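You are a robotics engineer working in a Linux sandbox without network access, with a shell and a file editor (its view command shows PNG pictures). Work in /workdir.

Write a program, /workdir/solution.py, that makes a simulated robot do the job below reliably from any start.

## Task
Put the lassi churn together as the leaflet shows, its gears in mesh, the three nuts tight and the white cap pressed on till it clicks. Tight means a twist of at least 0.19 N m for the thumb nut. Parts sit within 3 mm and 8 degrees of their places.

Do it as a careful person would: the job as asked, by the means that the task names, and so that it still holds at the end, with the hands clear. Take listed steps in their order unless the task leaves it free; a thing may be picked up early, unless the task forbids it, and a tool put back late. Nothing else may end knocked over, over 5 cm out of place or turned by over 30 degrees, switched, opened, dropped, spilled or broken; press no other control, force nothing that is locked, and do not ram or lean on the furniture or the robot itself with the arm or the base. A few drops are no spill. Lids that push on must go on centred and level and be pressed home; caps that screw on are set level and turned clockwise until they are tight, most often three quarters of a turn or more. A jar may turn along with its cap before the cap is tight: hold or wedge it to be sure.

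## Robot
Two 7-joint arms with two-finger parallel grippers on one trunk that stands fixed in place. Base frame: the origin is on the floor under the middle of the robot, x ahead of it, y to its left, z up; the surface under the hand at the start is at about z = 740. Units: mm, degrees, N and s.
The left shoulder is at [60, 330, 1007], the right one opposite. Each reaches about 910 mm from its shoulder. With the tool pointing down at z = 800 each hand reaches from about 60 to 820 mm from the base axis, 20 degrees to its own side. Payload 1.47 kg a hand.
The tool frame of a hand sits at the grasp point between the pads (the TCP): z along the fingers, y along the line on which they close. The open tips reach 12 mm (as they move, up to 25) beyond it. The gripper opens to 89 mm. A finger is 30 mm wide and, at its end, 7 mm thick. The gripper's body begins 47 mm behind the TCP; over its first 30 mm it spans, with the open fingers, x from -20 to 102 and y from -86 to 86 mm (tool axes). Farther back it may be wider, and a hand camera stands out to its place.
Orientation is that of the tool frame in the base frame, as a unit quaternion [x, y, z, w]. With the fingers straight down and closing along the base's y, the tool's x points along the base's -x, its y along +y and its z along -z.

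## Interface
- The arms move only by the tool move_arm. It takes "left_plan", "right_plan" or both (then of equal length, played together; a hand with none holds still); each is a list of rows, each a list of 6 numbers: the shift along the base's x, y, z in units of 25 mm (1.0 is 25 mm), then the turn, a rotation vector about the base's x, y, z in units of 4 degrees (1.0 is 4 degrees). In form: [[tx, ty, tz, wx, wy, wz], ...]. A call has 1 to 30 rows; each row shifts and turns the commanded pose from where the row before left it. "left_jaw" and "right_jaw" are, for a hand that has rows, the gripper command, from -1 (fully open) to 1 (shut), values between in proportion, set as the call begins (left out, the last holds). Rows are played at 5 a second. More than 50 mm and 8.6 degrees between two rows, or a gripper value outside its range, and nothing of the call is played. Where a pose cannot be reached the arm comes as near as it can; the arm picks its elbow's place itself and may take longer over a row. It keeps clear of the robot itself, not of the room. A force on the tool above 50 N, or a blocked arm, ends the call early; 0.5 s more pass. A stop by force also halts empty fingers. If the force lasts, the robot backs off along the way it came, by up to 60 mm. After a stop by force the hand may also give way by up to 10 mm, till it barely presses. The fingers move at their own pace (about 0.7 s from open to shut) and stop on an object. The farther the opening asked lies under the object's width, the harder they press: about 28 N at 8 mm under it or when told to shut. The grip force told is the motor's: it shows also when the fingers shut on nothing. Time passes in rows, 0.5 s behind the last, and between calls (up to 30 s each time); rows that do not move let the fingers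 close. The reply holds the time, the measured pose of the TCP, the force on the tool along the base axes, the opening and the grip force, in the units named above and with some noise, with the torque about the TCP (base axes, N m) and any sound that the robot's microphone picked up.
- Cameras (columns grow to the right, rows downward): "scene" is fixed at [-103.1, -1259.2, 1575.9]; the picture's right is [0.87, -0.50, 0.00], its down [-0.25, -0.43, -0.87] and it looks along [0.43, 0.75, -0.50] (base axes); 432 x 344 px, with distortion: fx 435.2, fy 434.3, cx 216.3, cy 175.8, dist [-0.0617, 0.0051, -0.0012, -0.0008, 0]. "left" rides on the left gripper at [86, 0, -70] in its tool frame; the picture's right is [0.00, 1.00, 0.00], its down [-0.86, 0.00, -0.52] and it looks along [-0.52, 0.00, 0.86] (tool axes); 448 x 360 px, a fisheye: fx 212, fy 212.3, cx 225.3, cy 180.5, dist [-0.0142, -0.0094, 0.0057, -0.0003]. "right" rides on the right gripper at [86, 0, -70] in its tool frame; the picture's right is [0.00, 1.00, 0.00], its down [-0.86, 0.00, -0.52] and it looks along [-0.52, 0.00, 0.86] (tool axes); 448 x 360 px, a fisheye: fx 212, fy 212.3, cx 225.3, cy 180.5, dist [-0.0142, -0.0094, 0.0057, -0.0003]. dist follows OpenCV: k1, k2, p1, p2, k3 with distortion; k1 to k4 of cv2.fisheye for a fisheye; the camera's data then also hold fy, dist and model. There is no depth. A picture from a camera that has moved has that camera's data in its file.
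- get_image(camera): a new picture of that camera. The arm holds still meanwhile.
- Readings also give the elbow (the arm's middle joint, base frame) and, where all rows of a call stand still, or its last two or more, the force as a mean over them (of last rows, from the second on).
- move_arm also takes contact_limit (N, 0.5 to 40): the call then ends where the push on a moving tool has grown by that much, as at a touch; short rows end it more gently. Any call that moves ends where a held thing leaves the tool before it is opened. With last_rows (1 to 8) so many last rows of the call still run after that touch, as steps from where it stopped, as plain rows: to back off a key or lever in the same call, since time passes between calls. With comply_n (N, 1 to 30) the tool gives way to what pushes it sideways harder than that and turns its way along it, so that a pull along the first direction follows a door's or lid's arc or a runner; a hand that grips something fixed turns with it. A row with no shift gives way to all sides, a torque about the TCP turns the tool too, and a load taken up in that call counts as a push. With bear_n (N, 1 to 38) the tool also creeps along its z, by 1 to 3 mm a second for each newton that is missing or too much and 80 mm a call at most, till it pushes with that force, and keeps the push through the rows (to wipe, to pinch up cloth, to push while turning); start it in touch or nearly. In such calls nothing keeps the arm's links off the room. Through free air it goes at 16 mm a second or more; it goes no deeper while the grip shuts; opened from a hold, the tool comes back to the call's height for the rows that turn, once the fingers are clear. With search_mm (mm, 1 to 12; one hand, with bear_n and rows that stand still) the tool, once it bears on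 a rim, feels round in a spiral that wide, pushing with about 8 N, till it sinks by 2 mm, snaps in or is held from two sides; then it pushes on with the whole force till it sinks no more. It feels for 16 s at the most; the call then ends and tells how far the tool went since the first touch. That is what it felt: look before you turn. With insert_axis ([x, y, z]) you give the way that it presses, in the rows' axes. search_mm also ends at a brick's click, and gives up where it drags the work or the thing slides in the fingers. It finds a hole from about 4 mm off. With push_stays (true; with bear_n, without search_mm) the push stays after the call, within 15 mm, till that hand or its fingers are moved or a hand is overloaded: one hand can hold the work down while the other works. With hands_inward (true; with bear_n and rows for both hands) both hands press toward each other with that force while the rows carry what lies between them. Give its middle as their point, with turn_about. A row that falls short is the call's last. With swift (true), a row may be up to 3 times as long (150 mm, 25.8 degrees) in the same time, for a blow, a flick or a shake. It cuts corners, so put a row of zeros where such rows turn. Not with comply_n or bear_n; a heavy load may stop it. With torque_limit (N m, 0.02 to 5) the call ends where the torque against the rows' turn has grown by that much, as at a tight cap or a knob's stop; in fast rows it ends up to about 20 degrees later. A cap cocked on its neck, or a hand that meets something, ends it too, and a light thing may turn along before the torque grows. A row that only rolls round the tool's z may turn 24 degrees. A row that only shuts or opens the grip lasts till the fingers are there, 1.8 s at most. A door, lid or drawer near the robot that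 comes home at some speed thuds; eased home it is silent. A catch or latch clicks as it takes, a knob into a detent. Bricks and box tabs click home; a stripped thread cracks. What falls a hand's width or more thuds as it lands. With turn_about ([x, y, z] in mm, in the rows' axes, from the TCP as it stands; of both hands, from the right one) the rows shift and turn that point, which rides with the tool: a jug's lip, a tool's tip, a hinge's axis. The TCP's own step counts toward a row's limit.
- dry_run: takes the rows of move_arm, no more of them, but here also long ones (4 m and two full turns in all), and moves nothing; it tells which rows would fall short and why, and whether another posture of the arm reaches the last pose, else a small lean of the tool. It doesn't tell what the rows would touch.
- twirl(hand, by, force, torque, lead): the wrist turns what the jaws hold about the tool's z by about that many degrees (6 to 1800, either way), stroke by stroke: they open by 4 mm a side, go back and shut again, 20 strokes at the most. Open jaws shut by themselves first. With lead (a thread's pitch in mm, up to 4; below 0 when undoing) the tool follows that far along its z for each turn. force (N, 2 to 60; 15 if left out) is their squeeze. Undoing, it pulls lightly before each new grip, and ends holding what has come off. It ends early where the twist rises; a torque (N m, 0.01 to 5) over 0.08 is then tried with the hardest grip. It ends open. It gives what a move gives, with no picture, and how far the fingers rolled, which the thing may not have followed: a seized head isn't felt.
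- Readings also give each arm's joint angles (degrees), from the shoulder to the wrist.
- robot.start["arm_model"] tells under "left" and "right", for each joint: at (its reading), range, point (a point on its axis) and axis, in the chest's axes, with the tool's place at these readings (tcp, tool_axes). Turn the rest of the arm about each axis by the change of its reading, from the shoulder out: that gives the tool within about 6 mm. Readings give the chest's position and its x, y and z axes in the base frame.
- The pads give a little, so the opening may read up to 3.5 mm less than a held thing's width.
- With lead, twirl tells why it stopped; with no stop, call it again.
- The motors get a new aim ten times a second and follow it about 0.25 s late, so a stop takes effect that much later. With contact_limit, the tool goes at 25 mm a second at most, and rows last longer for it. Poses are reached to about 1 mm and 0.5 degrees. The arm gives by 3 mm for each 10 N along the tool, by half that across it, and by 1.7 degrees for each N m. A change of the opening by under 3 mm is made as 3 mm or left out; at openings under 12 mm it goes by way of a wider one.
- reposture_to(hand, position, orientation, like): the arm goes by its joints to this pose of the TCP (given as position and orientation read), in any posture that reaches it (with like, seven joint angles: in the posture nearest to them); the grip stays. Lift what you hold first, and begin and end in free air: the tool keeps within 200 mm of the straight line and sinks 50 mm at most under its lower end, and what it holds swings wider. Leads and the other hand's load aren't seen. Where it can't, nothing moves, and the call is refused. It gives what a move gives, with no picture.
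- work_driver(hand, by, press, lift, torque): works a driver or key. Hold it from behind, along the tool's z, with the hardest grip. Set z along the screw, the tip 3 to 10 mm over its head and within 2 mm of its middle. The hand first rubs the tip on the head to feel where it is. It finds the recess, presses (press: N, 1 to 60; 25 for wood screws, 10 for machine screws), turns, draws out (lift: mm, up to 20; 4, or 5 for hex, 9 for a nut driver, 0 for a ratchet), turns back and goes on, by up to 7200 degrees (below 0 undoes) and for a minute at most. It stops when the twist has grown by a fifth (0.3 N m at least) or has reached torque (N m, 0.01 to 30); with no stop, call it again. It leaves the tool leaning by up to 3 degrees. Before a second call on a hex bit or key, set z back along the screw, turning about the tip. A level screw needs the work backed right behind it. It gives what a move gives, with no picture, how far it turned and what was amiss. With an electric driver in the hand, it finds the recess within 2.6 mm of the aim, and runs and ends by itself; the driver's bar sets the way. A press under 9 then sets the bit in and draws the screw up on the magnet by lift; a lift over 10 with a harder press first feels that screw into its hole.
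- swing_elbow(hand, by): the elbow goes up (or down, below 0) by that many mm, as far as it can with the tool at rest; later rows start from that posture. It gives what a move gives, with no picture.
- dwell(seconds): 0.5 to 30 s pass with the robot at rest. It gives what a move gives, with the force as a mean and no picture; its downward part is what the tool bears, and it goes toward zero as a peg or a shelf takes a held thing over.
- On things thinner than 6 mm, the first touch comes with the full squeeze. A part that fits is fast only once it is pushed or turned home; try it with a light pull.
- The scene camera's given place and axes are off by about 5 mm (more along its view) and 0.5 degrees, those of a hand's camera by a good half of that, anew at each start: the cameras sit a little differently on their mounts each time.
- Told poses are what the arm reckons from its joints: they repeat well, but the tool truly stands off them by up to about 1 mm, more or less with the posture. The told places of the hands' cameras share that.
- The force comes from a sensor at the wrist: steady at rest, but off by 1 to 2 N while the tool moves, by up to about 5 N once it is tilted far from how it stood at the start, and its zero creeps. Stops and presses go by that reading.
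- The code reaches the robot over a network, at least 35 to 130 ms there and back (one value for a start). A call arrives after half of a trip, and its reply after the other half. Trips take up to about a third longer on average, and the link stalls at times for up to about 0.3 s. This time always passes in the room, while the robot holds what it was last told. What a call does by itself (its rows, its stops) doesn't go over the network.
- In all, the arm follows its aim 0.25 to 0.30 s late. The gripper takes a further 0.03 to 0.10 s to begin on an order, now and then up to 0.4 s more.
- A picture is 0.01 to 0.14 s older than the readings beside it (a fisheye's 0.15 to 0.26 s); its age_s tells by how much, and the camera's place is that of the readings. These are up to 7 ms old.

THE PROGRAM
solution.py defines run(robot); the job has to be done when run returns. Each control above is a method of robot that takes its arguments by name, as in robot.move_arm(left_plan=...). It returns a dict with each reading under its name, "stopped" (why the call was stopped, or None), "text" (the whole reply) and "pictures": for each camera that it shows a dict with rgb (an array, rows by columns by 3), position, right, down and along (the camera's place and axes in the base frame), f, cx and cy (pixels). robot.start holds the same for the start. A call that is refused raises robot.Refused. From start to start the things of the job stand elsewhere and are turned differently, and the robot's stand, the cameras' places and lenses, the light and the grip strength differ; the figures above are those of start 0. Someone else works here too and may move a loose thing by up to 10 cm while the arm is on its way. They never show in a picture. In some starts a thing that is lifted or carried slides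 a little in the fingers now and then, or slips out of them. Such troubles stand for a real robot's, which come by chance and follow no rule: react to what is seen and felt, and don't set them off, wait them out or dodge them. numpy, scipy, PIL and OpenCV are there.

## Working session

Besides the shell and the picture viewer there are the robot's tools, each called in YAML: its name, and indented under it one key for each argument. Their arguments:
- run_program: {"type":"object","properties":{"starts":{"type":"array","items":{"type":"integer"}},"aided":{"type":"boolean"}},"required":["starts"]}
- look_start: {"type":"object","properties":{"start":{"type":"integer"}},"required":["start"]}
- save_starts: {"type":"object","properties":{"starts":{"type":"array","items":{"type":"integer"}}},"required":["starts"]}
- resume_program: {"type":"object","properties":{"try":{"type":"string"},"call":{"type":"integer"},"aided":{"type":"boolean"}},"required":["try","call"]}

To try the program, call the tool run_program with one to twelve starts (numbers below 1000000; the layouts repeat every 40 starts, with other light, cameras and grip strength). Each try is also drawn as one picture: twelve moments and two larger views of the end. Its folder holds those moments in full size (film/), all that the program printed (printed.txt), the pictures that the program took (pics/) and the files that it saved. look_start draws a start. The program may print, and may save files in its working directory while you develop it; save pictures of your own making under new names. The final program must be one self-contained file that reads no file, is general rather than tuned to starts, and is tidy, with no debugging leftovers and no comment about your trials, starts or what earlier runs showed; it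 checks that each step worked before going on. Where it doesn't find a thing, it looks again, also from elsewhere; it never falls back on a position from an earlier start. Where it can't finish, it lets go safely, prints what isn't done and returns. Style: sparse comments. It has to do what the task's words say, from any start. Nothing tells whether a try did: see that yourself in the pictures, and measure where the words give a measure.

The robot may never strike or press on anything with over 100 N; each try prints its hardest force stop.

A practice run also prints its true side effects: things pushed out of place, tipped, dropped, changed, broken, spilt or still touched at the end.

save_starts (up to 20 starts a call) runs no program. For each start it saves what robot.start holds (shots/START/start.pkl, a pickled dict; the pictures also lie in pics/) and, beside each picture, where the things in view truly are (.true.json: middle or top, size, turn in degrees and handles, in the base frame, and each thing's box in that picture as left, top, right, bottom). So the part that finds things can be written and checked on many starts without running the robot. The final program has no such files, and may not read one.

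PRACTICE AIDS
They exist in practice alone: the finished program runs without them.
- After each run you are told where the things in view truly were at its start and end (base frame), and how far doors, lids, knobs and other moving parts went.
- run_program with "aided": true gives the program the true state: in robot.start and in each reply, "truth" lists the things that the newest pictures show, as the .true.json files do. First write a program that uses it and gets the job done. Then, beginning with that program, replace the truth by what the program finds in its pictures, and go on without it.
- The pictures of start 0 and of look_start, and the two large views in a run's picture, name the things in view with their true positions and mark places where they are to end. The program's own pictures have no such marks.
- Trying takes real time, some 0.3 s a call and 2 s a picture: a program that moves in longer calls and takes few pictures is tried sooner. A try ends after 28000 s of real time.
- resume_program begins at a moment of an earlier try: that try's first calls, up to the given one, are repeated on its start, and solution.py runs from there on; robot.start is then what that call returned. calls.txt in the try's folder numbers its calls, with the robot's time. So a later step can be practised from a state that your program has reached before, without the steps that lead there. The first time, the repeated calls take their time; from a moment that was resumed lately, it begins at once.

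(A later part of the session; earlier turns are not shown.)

```bash
cd /workdir && cat src/d_view.py
```

```text
# ---------------------------------------------------------------- the hand's shape

# Stretches of an open finger's outline as its camera sees it: from, to, outward.
FINGER_OUTLINE = [((-14, 44.3, -30), (-14, 44.3, 5), (0, -1, 0)), ((-10, 44.5, 10.6), (10, 44.5, 10.6), (0, 0, 1.5)),
                  ((15, 47.5, 10.9), (15, 51, 10.9), (0, 0, 1.4)), ((15, 52.2, 0), (15, 52.2, 8), (0, 1, 0))]


def tip_reach(opening):
    """How far the finger tips stand beyond the TCP."""
    return np.sqrt(55.0 ** 2 - (opening / 2 - 9) ** 2) - 30.0


def finger_boxes(opening):
    tip, inner = tip_reach(opening), opening / 2
    boxes = []
    for thick, start, end in (8, tip - 10, tip), (11, tip - 26, tip - 10), (15, tip - 42, tip - 26), (30, -47, tip - 42):
        boxes.append(((-15, inner, start), (15, inner + thick, end)))
        boxes.append(((-15, -inner - thick, start), (15, -inner, end)))
    return np.array(boxes, float)


def body_boxes(opening):
    half = 62 + 0.27 * opening
    return np.array([((-20, -half, -77), (20, -16, -36)), ((-20, 16, -77), (20, half, -36)), ((-38, -55, -150), (38, 55, -47)),
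                     ((-48, -48, -290), (48, 48, -150)), ((68, -22, -95), (104, 22, -58)),
                     ((38, -12, -135), (85, 12, -85)), ((-72, -25, -140), (-38, 25, -85))], float)


# ---------------------------------------------------------------- pictures

TABLE, BOARD = 740.0, 750.0
# Mean and spread of lightness, warmth and redness, all measured from the table's own.
COLOURS = {
    'table': ((0, 0, 0), (0.17, 0.04, 0.014)), 'wood': ((-0.15, 0.53, 0), (0.2, 0.08, 0.02)),
    'white': ((0.2, 0.04, 0.04), (0.25, 0.05, 0.015)), 'cream': ((0.15, 0.11, 0.03), (0.22, 0.035, 0.014)),
    'steel': ((-0.35, 0, 0.025), (0.25, 0.05, 0.018)), 'black': ((-1.3, 0.12, 0.04), (0.35, 0.16, 0.04)),
    'brown': ((-0.65, 0.68, 0.1), (0.35, 0.13, 0.03)), 'orange': ((-0.6, 1.25, 0.09), (0.4, 0.25, 0.07)),
    'brass': ((-0.6, 1.1, -0.23), (0.5, 0.28, 0.1)), 'red': ((-0.6, 0.85, 0.58), (0.4, 0.25, 0.2)),
    'green': ((-0.6, -0.1, -0.6), (0.4, 0.17, 0.22)), 'blue': ((-0.6, -0.85, 0), (0.4, 0.3, 0.07)),
    'blend': ((-0.2, 0.27, 0.005), (0.3, 0.12, 0.025)), 'glass': ((-0.15, -0.08, 0.025), (0.22, 0.05, 0.018)),
}


def shades(rgb):
    r, g, b = np.moveaxis(np.log(cv2.GaussianBlur(rgb, (0, 0), 0.6) + 6), 2, 0)
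    return np.dstack([(r + g + b) / 3, 0.905 * r - 0.015 * g - 0.89 * b, 0.66 * r - 1.12 * g + 0.46 * b])


def likeness(values, mean, spread):
    return (1 + np.square((values - np.float32(mean)) / np.float32(spread)).sum(axis=-1) / 12) ** -7.5


class Camera:
    """What is learnt about one camera: how it really sits on its mount, and its colour cast."""

    def __init__(self):
        self.mount = np.eye(4)
        self.cast = np.zeros(3, np.float32)


class View:
    """One fisheye picture, taken with the hand at pose `hand`, its fingers `opening` apart and perhaps a part in them."""

    def __init__(self, picture, camera, hand, opening, held=None):
        self.camera, self.hand, self.opening, self.held = camera, hand, opening, held
        self.told = shift(*picture['position'])
        axes = np.array([picture['right'], picture['down'], picture['along']]).T
        self.told[:3, :3] = Rotation.from_matrix(axes).as_matrix()
        self.focal = np.array([picture['f'], picture['fy']])
        self.centre = np.array([picture['cx'], picture['cy']])
        self.lens = np.r_[picture['dist'][3::-1], 1.0]
        self.rgb = cv2.GaussianBlur(np.asarray(picture['rgb'], np.float32), (0, 0), 0.6)
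        r, g, b = np.moveaxis(np.log(self.rgb + 40), 2, 0)
        self.tones = np.dstack([(r + g + b) / 3, r - g, (r + g) / 2 - b])

    @property
    def pose(self):
        return self.told @ self.camera.mount

    def moved(self, hand, opening, held=None):
        """This view as if the hand stood elsewhere."""
        view = copy.copy(self)
        view.told, view.hand, view.opening, view.held = hand @ inverse(self.hand) @ self.told, hand, opening, held
        return view

    def to_pixels(self, local):
        side = np.hypot(local[..., 0], local[..., 1]) + 1e-9
        angle = np.minimum(np.arctan2(side, local[..., 2]), 1.6)
        return local[..., :2] * (angle * np.polyval(self.lens, angle ** 2) / side)[..., None] * self.focal + self.centre

    def project(self, points):
        return self.to_pixels(apply(inverse(self.pose), points))

    def rays(self, pixels):
        flat = (np.asarray(pixels, float) - self.centre) / self.focal
        angle = seen = np.linalg.norm(flat, axis=-1, keepdims=True) + 1e-9
        for _ in range(5):
            angle = seen / np.polyval(self.lens, angle ** 2)
        return np.concatenate([flat / seen * np.sin(angle), np.cos(angle)], axis=-1) @ self.pose[:3, :3].T

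    def on_plane(self, pixels, z):
        eye, rays = self.pose[:3, 3], self.rays(pixels)
        return eye + rays * (z - eye[2]) / np.minimum(rays[..., 2:], -1e-3)

    def clear(self):
        """1 where the picture shows the room, 0 where it shows the hand or nothing."""
        clear = np.zeros(self.rgb.shape[:2], np.float32)
        cv2.circle(clear[2:-2, 2:-2], np.int32(self.centre - 2), int(1.03 * self.focal[0]), 1, -1)
        lattice = np.array(list(itertools.product(np.linspace(0, 1, 5), repeat=3)))
        for low, high in np.r_[finger_boxes(self.opening), body_boxes(self.opening)[:3]]:
            cv2.fillConvexPoly(clear, cv2.convexHull(np.int32(self.project(apply(self.hand, low + lattice * (high - low))))), 0)
        if self.held:
            cv2.fillConvexPoly(clear, cv2.convexHull(np.int32(self.project(apply(self.hand @ self.held.pose, self.held.shape.hull)))), 0)
        return cv2.erode(clear, np.ones((5, 5)))

    def masks(self):
        """For each colour, how likely each pixel is to have it."""
        values = shades(self.rgb) - self.camera.cast
        table, wood = (likeness(values[..., 1:], *np.array(COLOURS[c])[:, 1:]) * self.clear for c in ('table', 'wood'))
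        light = values[..., 0] + 0.15 * (wood > table)
        usual = np.median(light[self.clear > 0])
        weight = (table + wood) * (light > usual - 0.7)
        excess, total = (cv2.GaussianBlur(np.float32(a), (0, 0), 14) for a in (weight * (light - usual), weight))
        values[..., 0] -= usual + excess / (total + 0.03)
        odds = {name: likeness(values, mean, spread) / np.float32(np.prod(spread) ** 0.7) for name, (mean, spread) in COLOURS.items()}
        total = sum(odds.values()) + 1e-9
        return {name: value / total for name, value in odds.items()}

    def mask(self, colour):
        return sum(self.masks[name] for name in colour.split())

    def shows(self, points, others=(), margin=1.0):
        """Which points are in the picture and hidden neither by the hand nor by the other parts."""
        pixels = self.project(points)
        seen = (pixels > 3).all(axis=1) & (pixels < np.array(self.rgb.shape[1::-1]) - 4).all(axis=1)
        seen &= np.linalg.norm((pixels - self.centre) / self.focal, axis=1) < 1.03
        to_hand = inverse(self.hand)
        eye = apply(to_hand, self.pose[:3, 3])
        rays = apply(to_hand, points) - eye
        for low, high in np.r_[finger_boxes(self.opening), body_boxes(self.opening)[:3]]:
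            near, far = box_span(eye, rays, low - margin, high + margin)
            seen &= (near > far) | (near > 1) | (far < 0)
        if self.held:
            others = [*others, Part(self.held.kind, self.hand @ self.held.pose)]
        for other in others:
            back = inverse(other.pose)
            seen[seen] = ~other.shape.hit(apply(back, self.pose[:3, 3]), apply(back, points[seen]))
        return seen


def sample(image, pixels):
    return cv2.remap(image, pixels.astype(np.float32), None, cv2.INTER_CUBIC, borderMode=cv2.BORDER_REPLICATE)


def learn_colours(views):
    """Finds the camera's colour cast from the wooden boards."""
    values = np.vstack([shades(v.rgb)[v.clear > 0][::7, 1:] for v in views]) - COLOURS['wood'][0][1:]
    cast = np.array([0.0, -0.05])
    for width in 0.2, 0.12, 0.1, 0.1:
        cast = np.median(np.vstack([values[np.linalg.norm(values - cast, axis=1) < width], cast]), axis=0)
    views[0].camera.cast[1:] = cast


class Chart:
    """A level grid of square cells, onto which pictures are laid."""

    def __init__(self, low, high, cell):
        self.low, self.cell = np.array(low[:2], float), cell
        self.places = np.dstack(np.mgrid[low[0]:high[0]:cell, low[1]:high[1]:cell]).astype(float)

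    def at(self, layer, points):
        index = np.clip(np.int32((points[..., :2] - self.low) / self.cell + 0.5), 0, np.array(layer.shape[:2]) - 1)
        return layer[index[..., 0], index[..., 1]]

    def holds(self, point, margin):
        return box_distance(point[:2], self.low, self.places[-1, -1]) < -margin

    def lay(self, views, z, images):
        """The mean of the views' images on the plane at height z, and how well each cell is seen."""
        points = lifted(self.places.reshape(-1, 2), z).reshape(*self.places.shape[:2], 3)
        total, weights = 0, 1e-6
        for view in views:
            pixels, sight = np.float32(view.project(points)), unit(view.pose[:3, 3] - points)[..., 2]
            weight = cv2.remap(view.clear, pixels, None, cv2.INTER_NEAREST) * np.float32(np.maximum(sight - 0.35, 0) ** 2)
            total = total + weight * np.array([cv2.remap(image, pixels, None, cv2.INTER_LINEAR) for image in images(view)])
            weights = weights + weight
        return total / weights, weights


# ---------------------------------------------------------------- fitting models to pictures

class Outline:
    """The edges of a shape that one view can see, to be matched with those in its picture."""

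    def __init__(self, shape, pose, view, colour=None, others=()):
        points, directions, sides = shape.edges(apply(inverse(pose), view.pose[:3, 3]))
        seen = view.shows(apply(pose, points), others)
        self.points, self.directions, self.sides = points[seen], directions[seen], sides[seen]
        self.share = seen.mean() if len(seen) else 0.0
        self.view = view
        self.mask = view.mask(colour) if colour else None

    def match(self, pose, reach):
        """Looks across each edge for the picture's edge, `reach` mm to either side."""
        view = self.view
        to_camera = inverse(view.pose) @ pose
        local = apply(to_camera, self.points)
        pixels = view.to_pixels(local)
        along = unit(view.to_pixels(apply(to_camera, self.points + 0.1 * self.directions)) - pixels)
        self.normals = along[:, ::-1] * [-1, 1]
        self.spread = max(1.0, reach * view.focal[0] / np.linalg.norm(local, axis=1).mean())
        offsets = np.arange(-np.ceil(4 * self.spread) - 2, np.ceil(4 * self.spread) + 2.5) / 2
        grid = pixels[:, None] + offsets[:, None] * self.normals[:, None]
        profile = (sample(view.tones, grid - 0.6 * along[:, None]) + sample(view.tones, grid + 0.6 * along[:, None])) / 2
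        slope = np.linalg.norm(profile[:, 2:] - profile[:, :-2], axis=2)
        merit = slope ** 2 / (slope ** 2 + 0.03 ** 2) * (0.6 + 0.4 * slope / (slope + 0.1))
        if self.mask is not None:
            step = 1.5 * self.sides[:, None, None] * self.normals[:, None]
            drop = np.clip(sample(self.mask, grid - step) - sample(self.mask, grid + step), -0.2, 0.8)
            merit *= np.where(self.sides[:, None] == 0, 0.7, 0.3 + drop[:, 1:-1])
        before, here, after = slope[:, :-2], slope[:, 1:-1], slope[:, 2:]
        peak = (here >= before) & (here > after)
        place = offsets[2:-2] + 0.25 * (after - before) / np.maximum(2 * here - before - after, 1e-6) * peak
        merit = merit[:, 1:-1] * peak
        best = np.arange(len(pixels)), np.argmax(merit * np.exp(-0.5 * (place / self.spread) ** 2), axis=1)
        self.merit = merit[best]
        self.targets = pixels + place[best][:, None] * self.normals

    def misses(self, pose):
        return ((self.targets - self.view.project(apply(pose, self.points))) * self.normals).sum(axis=1)

    def equations(self, pose):
        """Weighted misses, and their slopes for nudges of the part and of the camera on its mount."""
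        view, camera = self.view, self.view.pose
        world = apply(pose, self.points)
        local = apply(inverse(camera), world)
        pixels = view.to_pixels(local[:, None] + np.r_[np.zeros((1, 3)), 0.01 * np.eye(3)])
        miss = ((self.targets - pixels[:, 0]) * self.normals).sum(axis=1)
        slope = ((pixels[:, 1:] - pixels[:, :1]) * self.normals[:, None]).sum(axis=2) / 0.01
        in_world = slope @ camera[:3, :3].T
        weight = np.sqrt(self.merit / (1 + (miss / (0.7 * self.spread)) ** 2)) / self.spread
        slopes = np.c_[in_world, np.radians(np.cross(world - pose[:3, 3], in_world)), -slope, -np.radians(np.cross(local, slope))]
        return slopes * weight[:, None], miss * weight

    def agreement(self, pose):
        self.match(pose, 0.5)
        return self.merit * np.exp(-0.5 * (self.misses(pose) / (0.8 * self.spread)) ** 2)


def fit(shape, pose, views, slack, colour=None, others=(), reaches=(3, 1.5, 0.7), expected=None):
    """Refines a pose, kept near `expected` within the six deviations `slack`. Returns it and how well it agrees."""
    expected = pose if expected is None else expected
    stiffness = np.diag(1 / np.square(slack))
    outlines = []
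    for reach in reaches:
        outlines = [o for o in (Outline(shape, pose, v, colour, others) for v in views) if len(o.points) > 10]
        for _ in range(3):
            normal, pull = stiffness.copy(), stiffness @ between(pose, expected)
            for outline in outlines:
                outline.match(pose, reach)
                slopes, miss = outline.equations(pose)
                normal += slopes[:, :6].T @ slopes[:, :6]
                pull += slopes[:, :6].T @ miss
            pose = nudged(pose, np.linalg.solve(normal, pull))
    return pose, float(np.concatenate([o.agreement(pose) for o in outlines]).mean()) if outlines else 0.0


def calibrate(views):
    """Finds where the camera really sits, from the outline of the open fingers in its views."""
    view, light = views[0], np.median([v.tones[..., 0] for v in views], axis=0)
    points = np.vstack([np.linspace(a, b, 12) for a, b, _ in FINGER_OUTLINE])
    outward = np.repeat([out for _, _, out in FINGER_OUTLINE], 12, axis=0)
    points, outward = (np.r_[a, a * [1, -1, 1]] for a in (points, outward))
    offset = np.zeros(3)
    for step, width in (2.5, 3), (0.8, 1.5), (0.25, 0.7), (0.08, 0.6):
        trials = offset + step * np.array(list(itertools.product(range(-4, 5), repeat=3)))
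        beside, within = (sample(light, view.to_pixels(apply(inverse(view.told) @ view.hand, points + s * outward) - trials[:, None]))
                          for s in (width, -width))
        offset = trials[np.argmax((beside - within).mean(axis=1))]
    view.camera.mount = shift(*offset)
```

```bash
cd /workdir && cat src/e_find.py src/f_bench.py
```

```text
# ---------------------------------------------------------------- finding things

# Radius of the patch of colour that a part makes on a chart.
PATCH = {'star': 26, 'sleeve': 11, 'cap': 9, 'small gear': 16, 'middle gear': 19, 'large gear': 28, 'spacer': 8, 'nut': 12}
WHITE = 'sleeve', 'cap'


def stencil(chart, layer, outline, yaws, count=1, border=8.0, contrast=1.0):
    """Where an outline covers most of a layer and its border least, as (score, level pose), the best first."""
    half = int((np.linalg.norm(outline, axis=1).max() + border) / chart.cell) + 4
    scores = []
    for yaw in yaws:
        inside = np.zeros((2 * half + 1,) * 2, np.uint8)
        cv2.fillPoly(inside, [np.int32(np.round(apply(turn(z=yaw), lifted(outline, 0))[:, 1::-1] / chart.cell)) + half], 1)
        gap = ndimage.distance_transform_edt(1 - inside) * chart.cell
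        around = (gap > 3) & (gap <= 3 + border)
        scores.append(cv2.filter2D(layer, -1, np.float32(inside / inside.sum() - contrast * around / around.sum())))
    best, found = np.max(scores, axis=0), []
    for _ in range(count):
        cell = np.unravel_index(np.argmax(best), best.shape)
        found.append((float(best[cell]), shift(*chart.places[cell]) @ turn(z=yaws[np.argmax([s[cell] for s in scores])])))
        best[np.linalg.norm(chart.places - chart.places[cell], axis=2) < 1.7 * np.linalg.norm(outline, axis=1).mean()] = -1
    return found


def spots(kind, chart, views, heights, bare):
    """Patches like this part's with bare ground around them, as (score, point), the best first."""
    found = []
    for z in heights:
        (layer,), _ = chart.lay(views, z, lambda view: [view.mask(PAINT[kind])])
        if kind == 'crank':
            patches = stencil(chart, layer, block(84, 16, 0, 0).outline, np.arange(0, 180, 12), 4)
        else:
            patches = stencil(chart, layer * (bare > 0.2), disc(PATCH[kind], 0, 0).outline, [0], 12, contrast=1.5)
        for score, pose in patches:
            point = apply(pose, z * UP)
            found.append((score * min(1, chart.at(bare, point) / 0.55) * (1.6 if kind == 'star' else 1), point))
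    found.sort(key=lambda spot: -spot[0])
    return [(score, point) for k, (score, point) in enumerate(found)
            if score > 0.12 and all(apart(point, other) > 1.5 * PATCH.get(kind, 25) for _, other in found[:k])]


def patch_rays(kind, view, point):
    """Sight lines near a point that show the part's colour, and how surely they do."""
    weights = view.mask(PAINT[kind]) * view.clear
    pixels = np.argwhere(weights > 0.35)
    rays = view.rays(pixels[:, ::-1])
    near = np.linalg.norm(np.cross(rays, point - view.pose[:3, 3]), axis=1) < SHAPES[kind].radius + 5
    return rays[near], weights[tuple(pixels[near].T)]


def middle_of_patch(kind, views, point):
    """Where the sight lines through the middles of the part's patches meet."""
    for _ in range(3):
        normal, pull = 0.004 * np.eye(3), 0.004 * point
        for view in views:
            rays, weights = patch_rays(kind, view, point)
            if len(rays):
                eye, ray = view.pose[:3, 3], unit(weights @ rays)
                normal += np.eye(3) - np.outer(ray, ray)
                pull += eye - ray * (ray @ eye)
        point = np.linalg.solve(normal, pull)
    return point


def guesses(kind, views, middle):
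    """Poses whose silhouettes are centred on a point, those first that stay within the patches and fill them."""
    poses, shape = np.array(list(attitudes(kind))), SHAPES[kind]
    points = np.einsum('kij,nj->kni', poses[:, :3, :3], shape.bulk - shape.middle)
    normal, pull = 0.05 * np.eye(3), np.zeros((len(poses), 3))
    for view in views:
        across = np.linalg.svd((middle - view.pose[:3, 3])[None])[2][1:]
        cells = np.sort(np.round(points @ across.T / 4) @ [1, 1j], axis=1)
        first = np.diff(cells, axis=1, prepend=1e3) != 0
        centre = 4 * (cells * first).sum(axis=1) / first.sum(axis=1)
        normal += across.T @ across
        pull += np.c_[centre.real, centre.imag] @ across
    places = middle - pull @ np.linalg.inv(normal)
    poses[:, :3, 3], points = places - poses[:, :3, :3] @ shape.middle, points[:, :150] + places[:, None]
    scores = np.zeros(len(poses))
    for view in views:
        pixels, rays = np.float32(view.project(points)), patch_rays(kind, view, middle)[0]
        scale = view.focal[0] / np.linalg.norm(middle - view.pose[:3, 3])
        scores += sample(cv2.GaussianBlur(view.mask(PAINT[kind]), (0, 0), 1.5 * scale), pixels).mean(axis=1)
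        marks = np.float32(view.project(np.random.default_rng(0).permutation(rays)[:50]))
        for mark in marks:
            scores += np.exp(-np.square(pixels - mark).sum(axis=2).min(axis=1) / (4 * scale) ** 2) / len(marks)
    return poses[np.argsort(-scores)]


def overlap(kind, pose, view):
    """How well the part's silhouette and its patch of colour coincide, from 0 to 1."""
    shape, eye, back = SHAPES[kind], view.pose[:3, 3], inverse(pose)
    middle = apply(pose, shape.middle)
    size = 1.2 * shape.radius * view.focal[0] / np.linalg.norm(middle - eye)
    pixels = view.project(middle) + size * np.dstack(np.mgrid[-1:1:36j, -1:1:36j])
    covered = shape.hit(apply(back, eye), apply(back, eye + view.rays(pixels).reshape(-1, 3)), True).reshape(36, 36)
    clear, mask = (np.clip(sample(image, pixels), 0, 1) for image in (view.clear, view.mask(PAINT[kind])))
    return (clear * covered * mask).sum() / ((clear * np.maximum(covered, mask)).sum() + 1)


def attitudes(kind):
    """Ways in which a part may be lying."""
    period, step = PERIOD.get(kind, 1), {'small gear': 9, 'middle gear': 7.5, 'large gear': 5}.get(kind, 12)
    tilts = (0, 14, 28) if kind == 'star' else (0, 20, 38, 58, 90) if kind in REVERSIBLE else (0, 18, 36, 58, 90, 118, 150, 180)
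    for tilt in tilts:
        for way in np.arange(0, 360, 360 if tilt % 180 == 0 else 45 if tilt < 25 else 24):
            for yaw in np.arange(0, period, step):
                yield turn(*polar(way, tilt)) @ turn(z=yaw)


def reversed_pose(kind, pose):
    return pose @ shift(z=2 * SHAPES[kind].middle[2]) @ turn(x=180)


def best_of(trials):
    return max(trials, key=lambda trial: trial[1])


def refit(part, views, slack, others=(), spread=2.0):
    """The pose, near the one expected, at which a part agrees best with the views, and how well it does."""
    starts = [shift(*step) @ part.pose for step in np.r_[np.zeros((1, 3)), polar(np.arange(0, 360, 90), spread)]]
    colour = None if part.kind in (*WHITE, 'deck') else part.colour
    return best_of(fit(part.shape, start, views, slack, colour, others, (2, 1, 0.5), part.pose) for start in starts)


def evidence(shape, pose, views, colour, others=()):
    """How well a silhouette agrees with the views, and how many inner edges the shape explains."""
    outlines = [o for o in (Outline(shape, pose, view, colour, others) for view in views) if len(o.points) > 10]
    if not outlines:
        return 0.0
    agreement, inner = np.concatenate([o.agreement(pose) for o in outlines]), np.concatenate([o.sides == 0 for o in outlines])
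    return float((agreement - 0.17 * inner).sum() / ((~inner).sum() + 5))


def squared(kind, pose, views, turns, others=()):
    """The pose turned by that one of the turns at which the faint edges of the part's square show best."""
    slips = np.array(list(itertools.product(np.arange(-1.5, 1.6, 0.5), repeat=2)))[:, None]

    def contrast(trial, view):
        outline = Outline(SHAPES[kind], trial, view, None, others)
        on_square = abs(abs(outline.points[:, :2]).max(axis=1) - 4.2) < 0.3
        points, directions = outline.points[on_square], outline.directions[on_square]
        if len(points) < 10:
            return 0.0
        pixels = view.project(apply(trial, points))
        across = unit(view.project(apply(trial, points + 0.1 * directions)) - pixels)[:, ::-1] * [-0.8, 0.8]
        slopes = sample(view.tones, pixels + across + slips) - sample(view.tones, pixels - across + slips)
        edge = np.unique(np.cross(points, directions).round(1) + 0.0, axis=0, return_inverse=True)[1].ravel()
        return sum(np.linalg.norm(slopes[:, edge == k].sum(axis=1), axis=1) for k in set(edge)).max() / np.sqrt(len(points))

    return max((pose @ turn(z=angle) for angle in turns), key=lambda trial: sum(contrast(trial, view) for view in views))


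def recognise(kind, views, point, ground):
    """The pose of a part that lies near a point, and how well it agrees with the views; ground gives heights."""
    shape, colour = SHAPES[kind], None if kind in WHITE else PAINT[kind]
    middle = middle_of_patch(kind, views, point)
    poses = guesses(kind, views, middle)

    def settled(pose, slack, reaches):
        pose, _ = fit(shape, pose, views, slack, colour, reaches=reaches)
        filled = np.mean([overlap(kind, pose, view) for view in views])
        score = evidence(shape, pose, views, colour)
        score = score + 0.5 * filled if colour else score * shape.girth / 11 + 2 * min(filled, 0.25) - 0.2
        cloud = apply(pose, shape.cloud)
        afloat = max((cloud[:, 2] - ground(cloud, 3)).min(), (ground(cloud, -3) - cloud[:, 2]).max())
        return pose, score - 0.015 * np.clip(afloat - 2, 0, 12)

    def polished(starts, slack):
        reaches = (5, 2.5, 1.2) if shape.radius > 40 else (2.5, 1.2)
        trials = sorted((settled(pose, slack, reaches) for pose in starts), key=lambda trial: -trial[1])
        return best_of(settled(pose, slack, (1.2, 0.6)) for pose, _ in trials[:3])

    flat = [shift(z=z - apply(pose, shape.cloud)[:, 2].min()) @ pose for sense in (1, -1)
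            for pose in poses[sense * poses[:, 2, 2] > 0.999][:4] for z in {float(ground(middle, grow)) for grow in (-4, 4)}]
    leaning = polished(poses[:30], (4, 4, 4, 15, 15, 15))
    pose, score = polished(flat + [level(leaning[0])], (4, 4, 1, 0.1, 0.1, 8))
    sink = min((ground(middle, grow) - apply(pose, shape.cloud)[:, 2].min() for grow in (-4, 4)), key=abs)
    pose, score = best_of([(shift(z=sink * (abs(sink) < 3.5)) @ pose, score + 0.03 + 0.6 / shape.radius), leaning])
    if kind in ('small gear', 'large gear'):
        pose = squared(kind, pose, views, np.arange(0, 180, 360 / TEETH[kind]))
    return reversed_pose(kind, pose) if kind in REVERSIBLE and pose[2, 2] < 0 else pose, score


def find_plate(kind, chart, views, allowed, z):
    """The pose of the deck or the cover, and how well it agrees with the views."""
    def looks(view):
        return [view.mask(PAINT[kind])] if kind == 'deck' else [view.mask('glass steel white'), view.mask('glass steel white blend')]

    shape, trials = SHAPES[kind], []
    for layer in np.float32(chart.lay(views, z, looks)[0] * allowed(chart.places)):
        starts = [stencil(chart, layer, shape.solids[0].outline, np.arange(first, first + 60, 5))[0] for first in range(0, 360, 60)]
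        for _, start in sorted(starts, key=lambda found: -found[0])[:3]:
            near = facing(views, apply(start, z * UP), 3)
            pose, _ = fit(shape, shift(z=z) @ start, near, (6, 6, 5, 5, 5, 5), PAINT.get(kind), reaches=(7, 4, 2))
            trials.append(fit(shape, pose, near, (4, 4, 4, 5, 5, 3), reaches=(3, 1.5, 0.7)))
    return best_of(trials)


def find_pot(chart, views, allowed):
    """The pose of the open pot, and how well it agrees with the views."""
    shape, slack = SHAPES['pot'], (8, 8, 0.5, 0.1, 0.1, 5)

    def edginess(view):
        slope = np.hypot(*np.gradient(view.tones[..., 0]))
        return [slope / (slope + 0.03), view.mask('steel glass black')]

    (edges, steel), _ = chart.lay(views, TABLE + RIM, edginess)
    radius = np.hypot(*np.mgrid[-48:49, -48:49]) * chart.cell
    rim, beside, within = (zone / zone.sum() for zone in (abs(radius - 80) < 3, abs(abs(radius - 80) - 10) < 4, radius < 76))
    scores = cv2.filter2D(edges, -1, rim - beside) + 0.15 * cv2.filter2D(steel, -1, within) - ~allowed(chart.places)
    pose = shift(*chart.places[np.unravel_index(np.argmax(scores), scores.shape)], TABLE)
    views = facing(views, apply(pose, RIM * UP), 3)
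    pose, _ = fit(shape, pose, views, slack, reaches=(6, 3))
    pose, _ = best_of(fit(shape, pose @ turn(z=yaw), views, slack, reaches=(3,)) for yaw in range(0, 180, 4))
    pose, score = fit(shape, pose, views, slack)
    return shift(*pose[:2, 3], TABLE) @ turn(z=yaw_of(pose)), score


def find_boards(chart, views):
    (layer,), _ = chart.lay(views, BOARD, lambda view: [view.mask('wood')])
    found = stencil(chart, layer, block(322, 288, 0, 0).outline, np.arange(-20, 21, 2.0), 2, border=15)
    boards = []
    for kind, (_, pose) in zip(('gear board', 'deck board'), sorted(found, key=lambda f: f[1][1, 3])):
        pose = shift(z=BOARD) @ pose
        pose, _ = fit(SHAPES[kind], pose, facing(views, pose[:3, 3], 4), (5, 5, 0.1, 0.01, 0.01, 2), 'wood', reaches=(5, 2))
        boards.append(Part(kind, pose))
    return boards


def facing(views, point, count):
    """The views that show a point best."""
    def merit(view):
        eye = view.pose[:3, 3]
        return view.shows(point + polar(np.arange(0, 360, 45), 40)).mean() * (eye[2] - point[2]) / np.linalg.norm(eye - point) ** 3
    return sorted(views, key=merit)[::-1][:count]


# ---------------------------------------------------------------- the bench

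class Bench:
    """What is known of the table and the things on it."""

    def __init__(self, views):
        self.chart = chart = Chart((250, -720), (1100, 760), 2.0)
        self.fine_chart = Chart((250, -720), (1000, 760), 1.0)
        self.loose, self.built = [], []
        self.dismissed = []  # places where a patch of colour turned out not to be the part
        (bare,), seen = chart.lay(views, TABLE + 1, lambda view: [view.mask('table wood blend')])
        seen = seen > 0.003
        rows = (bare * seen).sum(axis=1) / (seen.sum(axis=1) + 1)
        self.front = chart.places[np.argmax(ndimage.minimum_filter1d(rows, 7) > 0.5), 0, 0] - 6
        strange = np.float32((1 - bare) * seen * (chart.places[..., 0] > self.front + 30))
        (_, self.leaflet), = stencil(chart, strange, block(140, 430, 0, 0, (70, 0)).outline, np.arange(-20, 21, 2.0), border=10)
        self.clutter = np.zeros(bare.shape, bool)
        self.take_stock(views)
        strange = ndimage.binary_closing((strange > 0.55) | ~seen, np.ones((5, 5))) & ~self.covered(chart.places, 45, 60)
        strange &= (self.leaflet_distance(chart.places) > 30) & (self.ground(np.dstack([chart.places, bare]), 5) == TABLE)
        lumps = ndimage.binary_dilation(ndimage.binary_opening(strange, np.ones((31, 31))), iterations=40, mask=strange)
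        self.clutter = ndimage.binary_dilation(lumps, iterations=7)
        self.loose = [part for part in self.loose if self.on_table(part.middle)]
        self.track(chart, views)

    def take_stock(self, views):
        """Finds everything anew in views of the whole table."""
        self.boards = find_boards(self.chart, views)
        self.loose = [part for part in self.loose if part.kind not in ('deck', 'cover', 'shaft', *WHITE)]
        if self.fitted('deck'):
            deck = self.fitted('deck')[0]
            pose, score = find_plate('deck', self.chart, views, self.on_table, deck.pose[2, 3])
            if score > 0.3:
                self.shift_churn(level(pose) @ inverse(level(deck.pose)))
        else:
            pose, score = find_pot(self.chart, views, self.on_table)
            if score < 0.25:
                raise Mishap('the pot is not to be seen')
            if self.built:
                pose = pose @ turn(z=180 * round((yaw_of(self.pot.pose) - yaw_of(pose)) / 180))
                self.shift_churn(pose @ inverse(self.pot.pose))
            else:
                self.built.append(Part('pot', pose))
        if self.wanted('shaft'):
            self.loose.append(Part('shaft', self.boards[0].pose @ shift(*HOLDER), False))
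        for kind, z in ('deck', BOARD + 12), ('cover', BOARD + 6):
            if self.wanted(kind):
                pose, score = find_plate(kind, self.chart, views, lambda p: self.on_table(p) & ~self.covered(p, 4, 60), z)
                if score > 0.28:
                    self.loose.append(Part(kind, pose))
        self.track(self.chart, views)

    def track(self, chart, views):
        """Forgets the small parts that the views no longer show, and notes those that are new."""
        (bare,), seen = chart.lay(views, BOARD, lambda view: [view.mask('table wood blend')])
        open_ground = self.on_table(chart.places) & ~self.covered(chart.places, 3, 60)
        for kinds in [[kind] for kind in PAINT if kind in PATCH and kind not in WHITE] + [['crank'], WHITE]:
            if not any(map(self.wanted, kinds)):
                continue
            size = int((2 * PATCH.get(kinds[0], 25) + 36) / chart.cell)
            found = spots(kinds[0], chart, views, (TABLE + 8, BOARD + 8), ndimage.uniform_filter(bare, size))
            found = [spot for spot in found if chart.at(open_ground, spot[1])] + self.strays(kinds[0], views)
            found = sorted([spot for spot in found if chart.at(seen, spot[1]) > 0.01], key=lambda spot: -spot[0])
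            self.loose = [part for part in self.loose if part.kind not in kinds or not chart.holds(part.middle, 25)
                          or chart.at(seen, part.middle + polar(np.arange(0, 360, 60), 15)).min() < 0.1
                          or any(apart(part.middle, point) < 0.5 * part.shape.radius + 6 for _, point in found)]
            for score, point in found:
                lacking = sum(map(self.wanted, kinds)) > sum(part.kind in kinds for part in self.loose)
                known = [part.middle for part in self.loose if part.shape.radius < 60] + self.dismissed
                if (score > 0.42 or lacking and score > 0.17) and all(apart(point, other) > 15 for other in known):
                    self.suspect(kinds[0], point - 8 * UP)

    def strays(self, kind, views):
        """Patches of a part that has fallen onto the deck or the cover."""
        found = []
        for plate in self.fitted('deck') + [part for part in self.loose if part.kind in ('deck', 'cover')]:
            chart = Chart(plate.middle - 110, plate.middle + 110, 2.0)
            heights = plate.pose[2, 3] + np.array([8, 26] if plate in self.built else [8])
            if kind not in WHITE:
                found += [(score, point) for score, point in spots(kind, chart, views, heights, np.ones(chart.places.shape[:2]))
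                          if apart(point, plate.middle) < 95 and all(apart(point, part.middle) > 15 for part in self.fitted(kind))]
        return [(0.4 * min(score, 1), point) for score, point in found]

    def suspect(self, kind, place):
        self.loose.append(Part(kind, shift(*place - SHAPES[kind].middle * [1, 1, 0]), False))

    def dismiss(self, part):
        self.loose.remove(part)
        self.dismissed.append(part.middle)

    def measure(self, part, views):
        """Measures a loose part and its neighbours in close views; one that is not there is forgotten."""
        middle = part.middle
        for board in self.boards:
            if box_distance(apply(inverse(board.pose), middle), board.shape.low, board.shape.high) < 60:
                board.pose, _ = fit(board.shape, board.pose, views, (2, 2, 0.01, 0.01, 0.01, 0.7), 'wood', reaches=(4, 2, 1))
        if part.kind in ('shaft', 'deck', 'cover'):
            self.measure_large(part, views)
        else:
            self.identify(part, views)
        if part not in self.loose:
            self.track(Chart(middle - 150, middle + 150, 2.0), views)
        for other in list(self.loose):
            if not other.sure and other.kind != 'shaft' and apart(other.middle, middle) < 45 + other.shape.girth:
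                self.identify(other, views, keep=True)

    def identify(self, part, views, keep=False):
        kinds = [kind for kind in WHITE if self.wanted(kind)] if part.kind in WHITE else [part.kind]
        pose, score, kind = best_of((*recognise(kind, views, part.middle, self.ground), kind) for kind in kinds)
        if score > 0.6:
            part.become(kind, pose)
        elif not keep:
            self.dismiss(part)

    def measure_large(self, part, views):
        if part.kind == 'shaft':
            holder = self.boards[0].pose @ shift(*HOLDER)
            pose, score = best_of(refit(Part('shaft', holder @ turn(z=yaw)), views, (3, 3, 0.3, 1, 1, 8), self.boards[:1], 3)
                                  for yaw in range(0, 90, 30))
            pose = squared('shaft', pose, views, np.arange(-44, 45, 2.0), self.boards[:1])
        else:
            pose, score = refit(part, views, (4, 4, 3, 5, 5, 4), spread=4)
            if score < 0.33:
                chart = Chart(part.middle - 200, part.middle + 200, 2.0)
                pose, score = best_of([(pose, score)] + [find_plate(part.kind, chart, views, self.on_table, z)
                                                         for z in (BOARD + 6, part.pose[2, 3], part.pose[2, 3] + 25)])
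        if score > 0.28:
            part.become(part.kind, pose)
        else:
            self.dismiss(part)

    def measure_churn(self, views, shaken=False):
        """Measures what is built so far; tells whether it is still there."""
        base = (self.fitted('deck') or self.built)[0]
        first = self.built.index(base)
        slack, others = (2, 2, 0.7, 0.1, 0.1, 2), self.built[first + 1:] * bool(first)
        pose, score = refit(base, views, slack, others, 3)
        pose, score = best_of([(pose, score + 0.01)] + [fit(base.shape, pose @ turn(z=yaw), views, slack, None, others, (2.5, 1, 0.5))
                                                        for yaw in (-12, -8, -4, 4, 8, 12) if shaken or score < 0.4])
        if score < 0.25:
            return False
        self.shift_churn(shift(z=base.pose[2, 3] - pose[2, 3]) @ level(pose) @ inverse(level(base.pose)))
        last = self.built[-1]
        if last.kind in ('shaft', 'star', 'sleeve'):
            self.built[1].pose, _ = refit(self.built[1], views, (0.5, 0.5, 0.05, 2, 2, 1), [self.pot, *self.built[2:]])
        elif last.kind in TEETH:
            last.pose, _ = refit(last, views, (1, 1, 0.05, 0.05, 0.05, 4), self.built[first + 1:-1])
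        elif not self.wanted('nut') and self.wanted('crank'):
            gear = self.fitted('large gear')[0]
            gear.pose = shift(*apply(base.pose, LARGE_PIN)) @ turn(z=yaw_of(gear.pose))
            gear.pose = squared(gear.kind, gear.pose, views, np.arange(-44, 45, 2.0), self.fitted('cover'))
        return True

    def candidates(self, kind, near):
        """The loose parts that may be of this kind, the nearest first."""
        found = [part for part in self.loose if part.kind == kind or not part.sure and {kind, part.kind} <= {*WHITE}]
        return sorted(found, key=lambda part: apart(part.middle, near))

    @property
    def pot(self):
        return self.built[0]

    def fitted(self, kind):
        return [part for part in self.built if part.kind == kind]

    def wanted(self, kind):
        return COUNT.get(kind, 1) - len(self.fitted(kind))

    def shift_churn(self, change):
        for part in self.built:
            part.pose = change @ part.pose

    def leaflet_distance(self, points, z=TABLE):
        """Level distance from the leaning leaflet, as it stands at height z."""
        local = (points[..., :2] - self.leaflet[:2, 3]) @ self.leaflet[:2, :2]
        return box_distance(local, np.array([0.43 * (z - TABLE), -220]), np.array([400, 220]))

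    def on_table(self, points):
        return (points[..., 0] > self.front - 4) & (self.leaflet_distance(points) > 4) & ~self.chart.at(self.clutter, points)

    def covered(self, points, margin, least_radius=0):
        """Which points lie under or by a known thing."""
        heights = paint(self.chart, [part for part in self.built + self.loose if part.shape.radius > least_radius])
        return self.chart.at(ndimage.distance_transform_edt(heights <= TABLE) * self.chart.cell, points) < margin

    def ground(self, points, grow=0):
        """Height of the flat support under points, with the supports' edges moved out by `grow`."""
        height = np.full(points.shape[:-1], TABLE)
        for board in self.boards:
            inside = abs(apply(inverse(board.pose), points)[..., :2]) < board.shape.high[:2] - 1 + grow
            height = np.where(inside.all(axis=-1), BOARD, height)
        for deck in self.fitted('deck'):
            height = np.where(np.linalg.norm((points - deck.pose[:3, 3])[..., :2], axis=-1) < 86 + grow, deck.pose[2, 3], height)
        return height

    def heights(self, chart, without=()):
        heights = paint(chart, [part for part in self.boards + self.built + self.loose if part not in without])
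        local = (chart.places - self.leaflet[:2, 3]) @ self.leaflet[:2, :2]
        leaflet = np.clip((local[..., 0] + 3) / 0.43, 0, 280) * (abs(local[..., 1]) < 222)
        return np.float32(np.maximum(heights, TABLE + np.maximum(leaflet, 45 * self.chart.at(self.clutter, chart.places))))

    def free_spots(self, part, shoulders, shun=None):
        """Roomy flat places for setting a part down within reach of these shoulders, the best first."""
        places, heights = self.chart.places, self.heights(self.chart, [part])
        steps = ndimage.maximum_filter(heights, 3) > ndimage.minimum_filter(heights, 3) + 1
        steps |= (places[..., 0] < self.front + 30) | (abs(places[..., 1] - self.pot.pose[1, 3]) > 440)
        if shun is not None:
            steps |= shun(places)
        flat, roomy, open_air = (ndimage.distance_transform_edt(~blocked) * self.chart.cell
                                 for blocked in (steps, heights > BOARD + 9, heights > BOARD + 40))
        size = part.shape.girth
        merit = np.minimum(flat - size, 22) + 0.6 * np.minimum(roomy - size, 55) + 0.3 * np.minimum(open_air, 120)
        merit[flat < size + 5] = -1e4
        for shoulder in shoulders:
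            reach = np.linalg.norm(places - shoulder[:2], axis=2)
            merit -= 0.05 * abs(reach - 500) + 1e4 * ((reach > 690) | (reach < 330))
        found = []
        for _ in range(8):
            cell = np.unravel_index(np.argmax(merit), merit.shape)
            if merit[cell] > -1e3:
                found.append(np.r_[places[cell], heights[cell]])
            merit[np.linalg.norm(places - places[cell], axis=2) < 45] = -1e4
        return found


def paint(chart, parts):
    """The heights of these parts over the table."""
    patches = []
    for part in parts:
        for prism in part.shape.solids if part.sure else [disc(part.shape.girth + 4, 0, part.shape.high[2] + 8, part.shape.middle)]:
            corners = apply(part.pose, np.vstack([lifted(prism.outline, z) for z in (prism.z0, prism.z1)]))
            hull = cv2.convexHull(np.int32((corners[:, :2] - chart.low)[:, ::-1] / chart.cell * 8))
            patches.append((corners[:, 2].max(), hull, part.kind == 'pot' and prism is part.shape.solids[0]))
    heights = np.full(chart.places.shape[:2], TABLE, np.float32)
    for top, hull, hollow in sorted(patches, key=lambda patch: patch[0]):
        cv2.fillConvexPoly(heights, hull, TABLE + 4 if hollow else top, shift=3)
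        if hollow:
            cv2.polylines(heights, [hull], True, top, int(6 / chart.cell), shift=3)
    return heights
```

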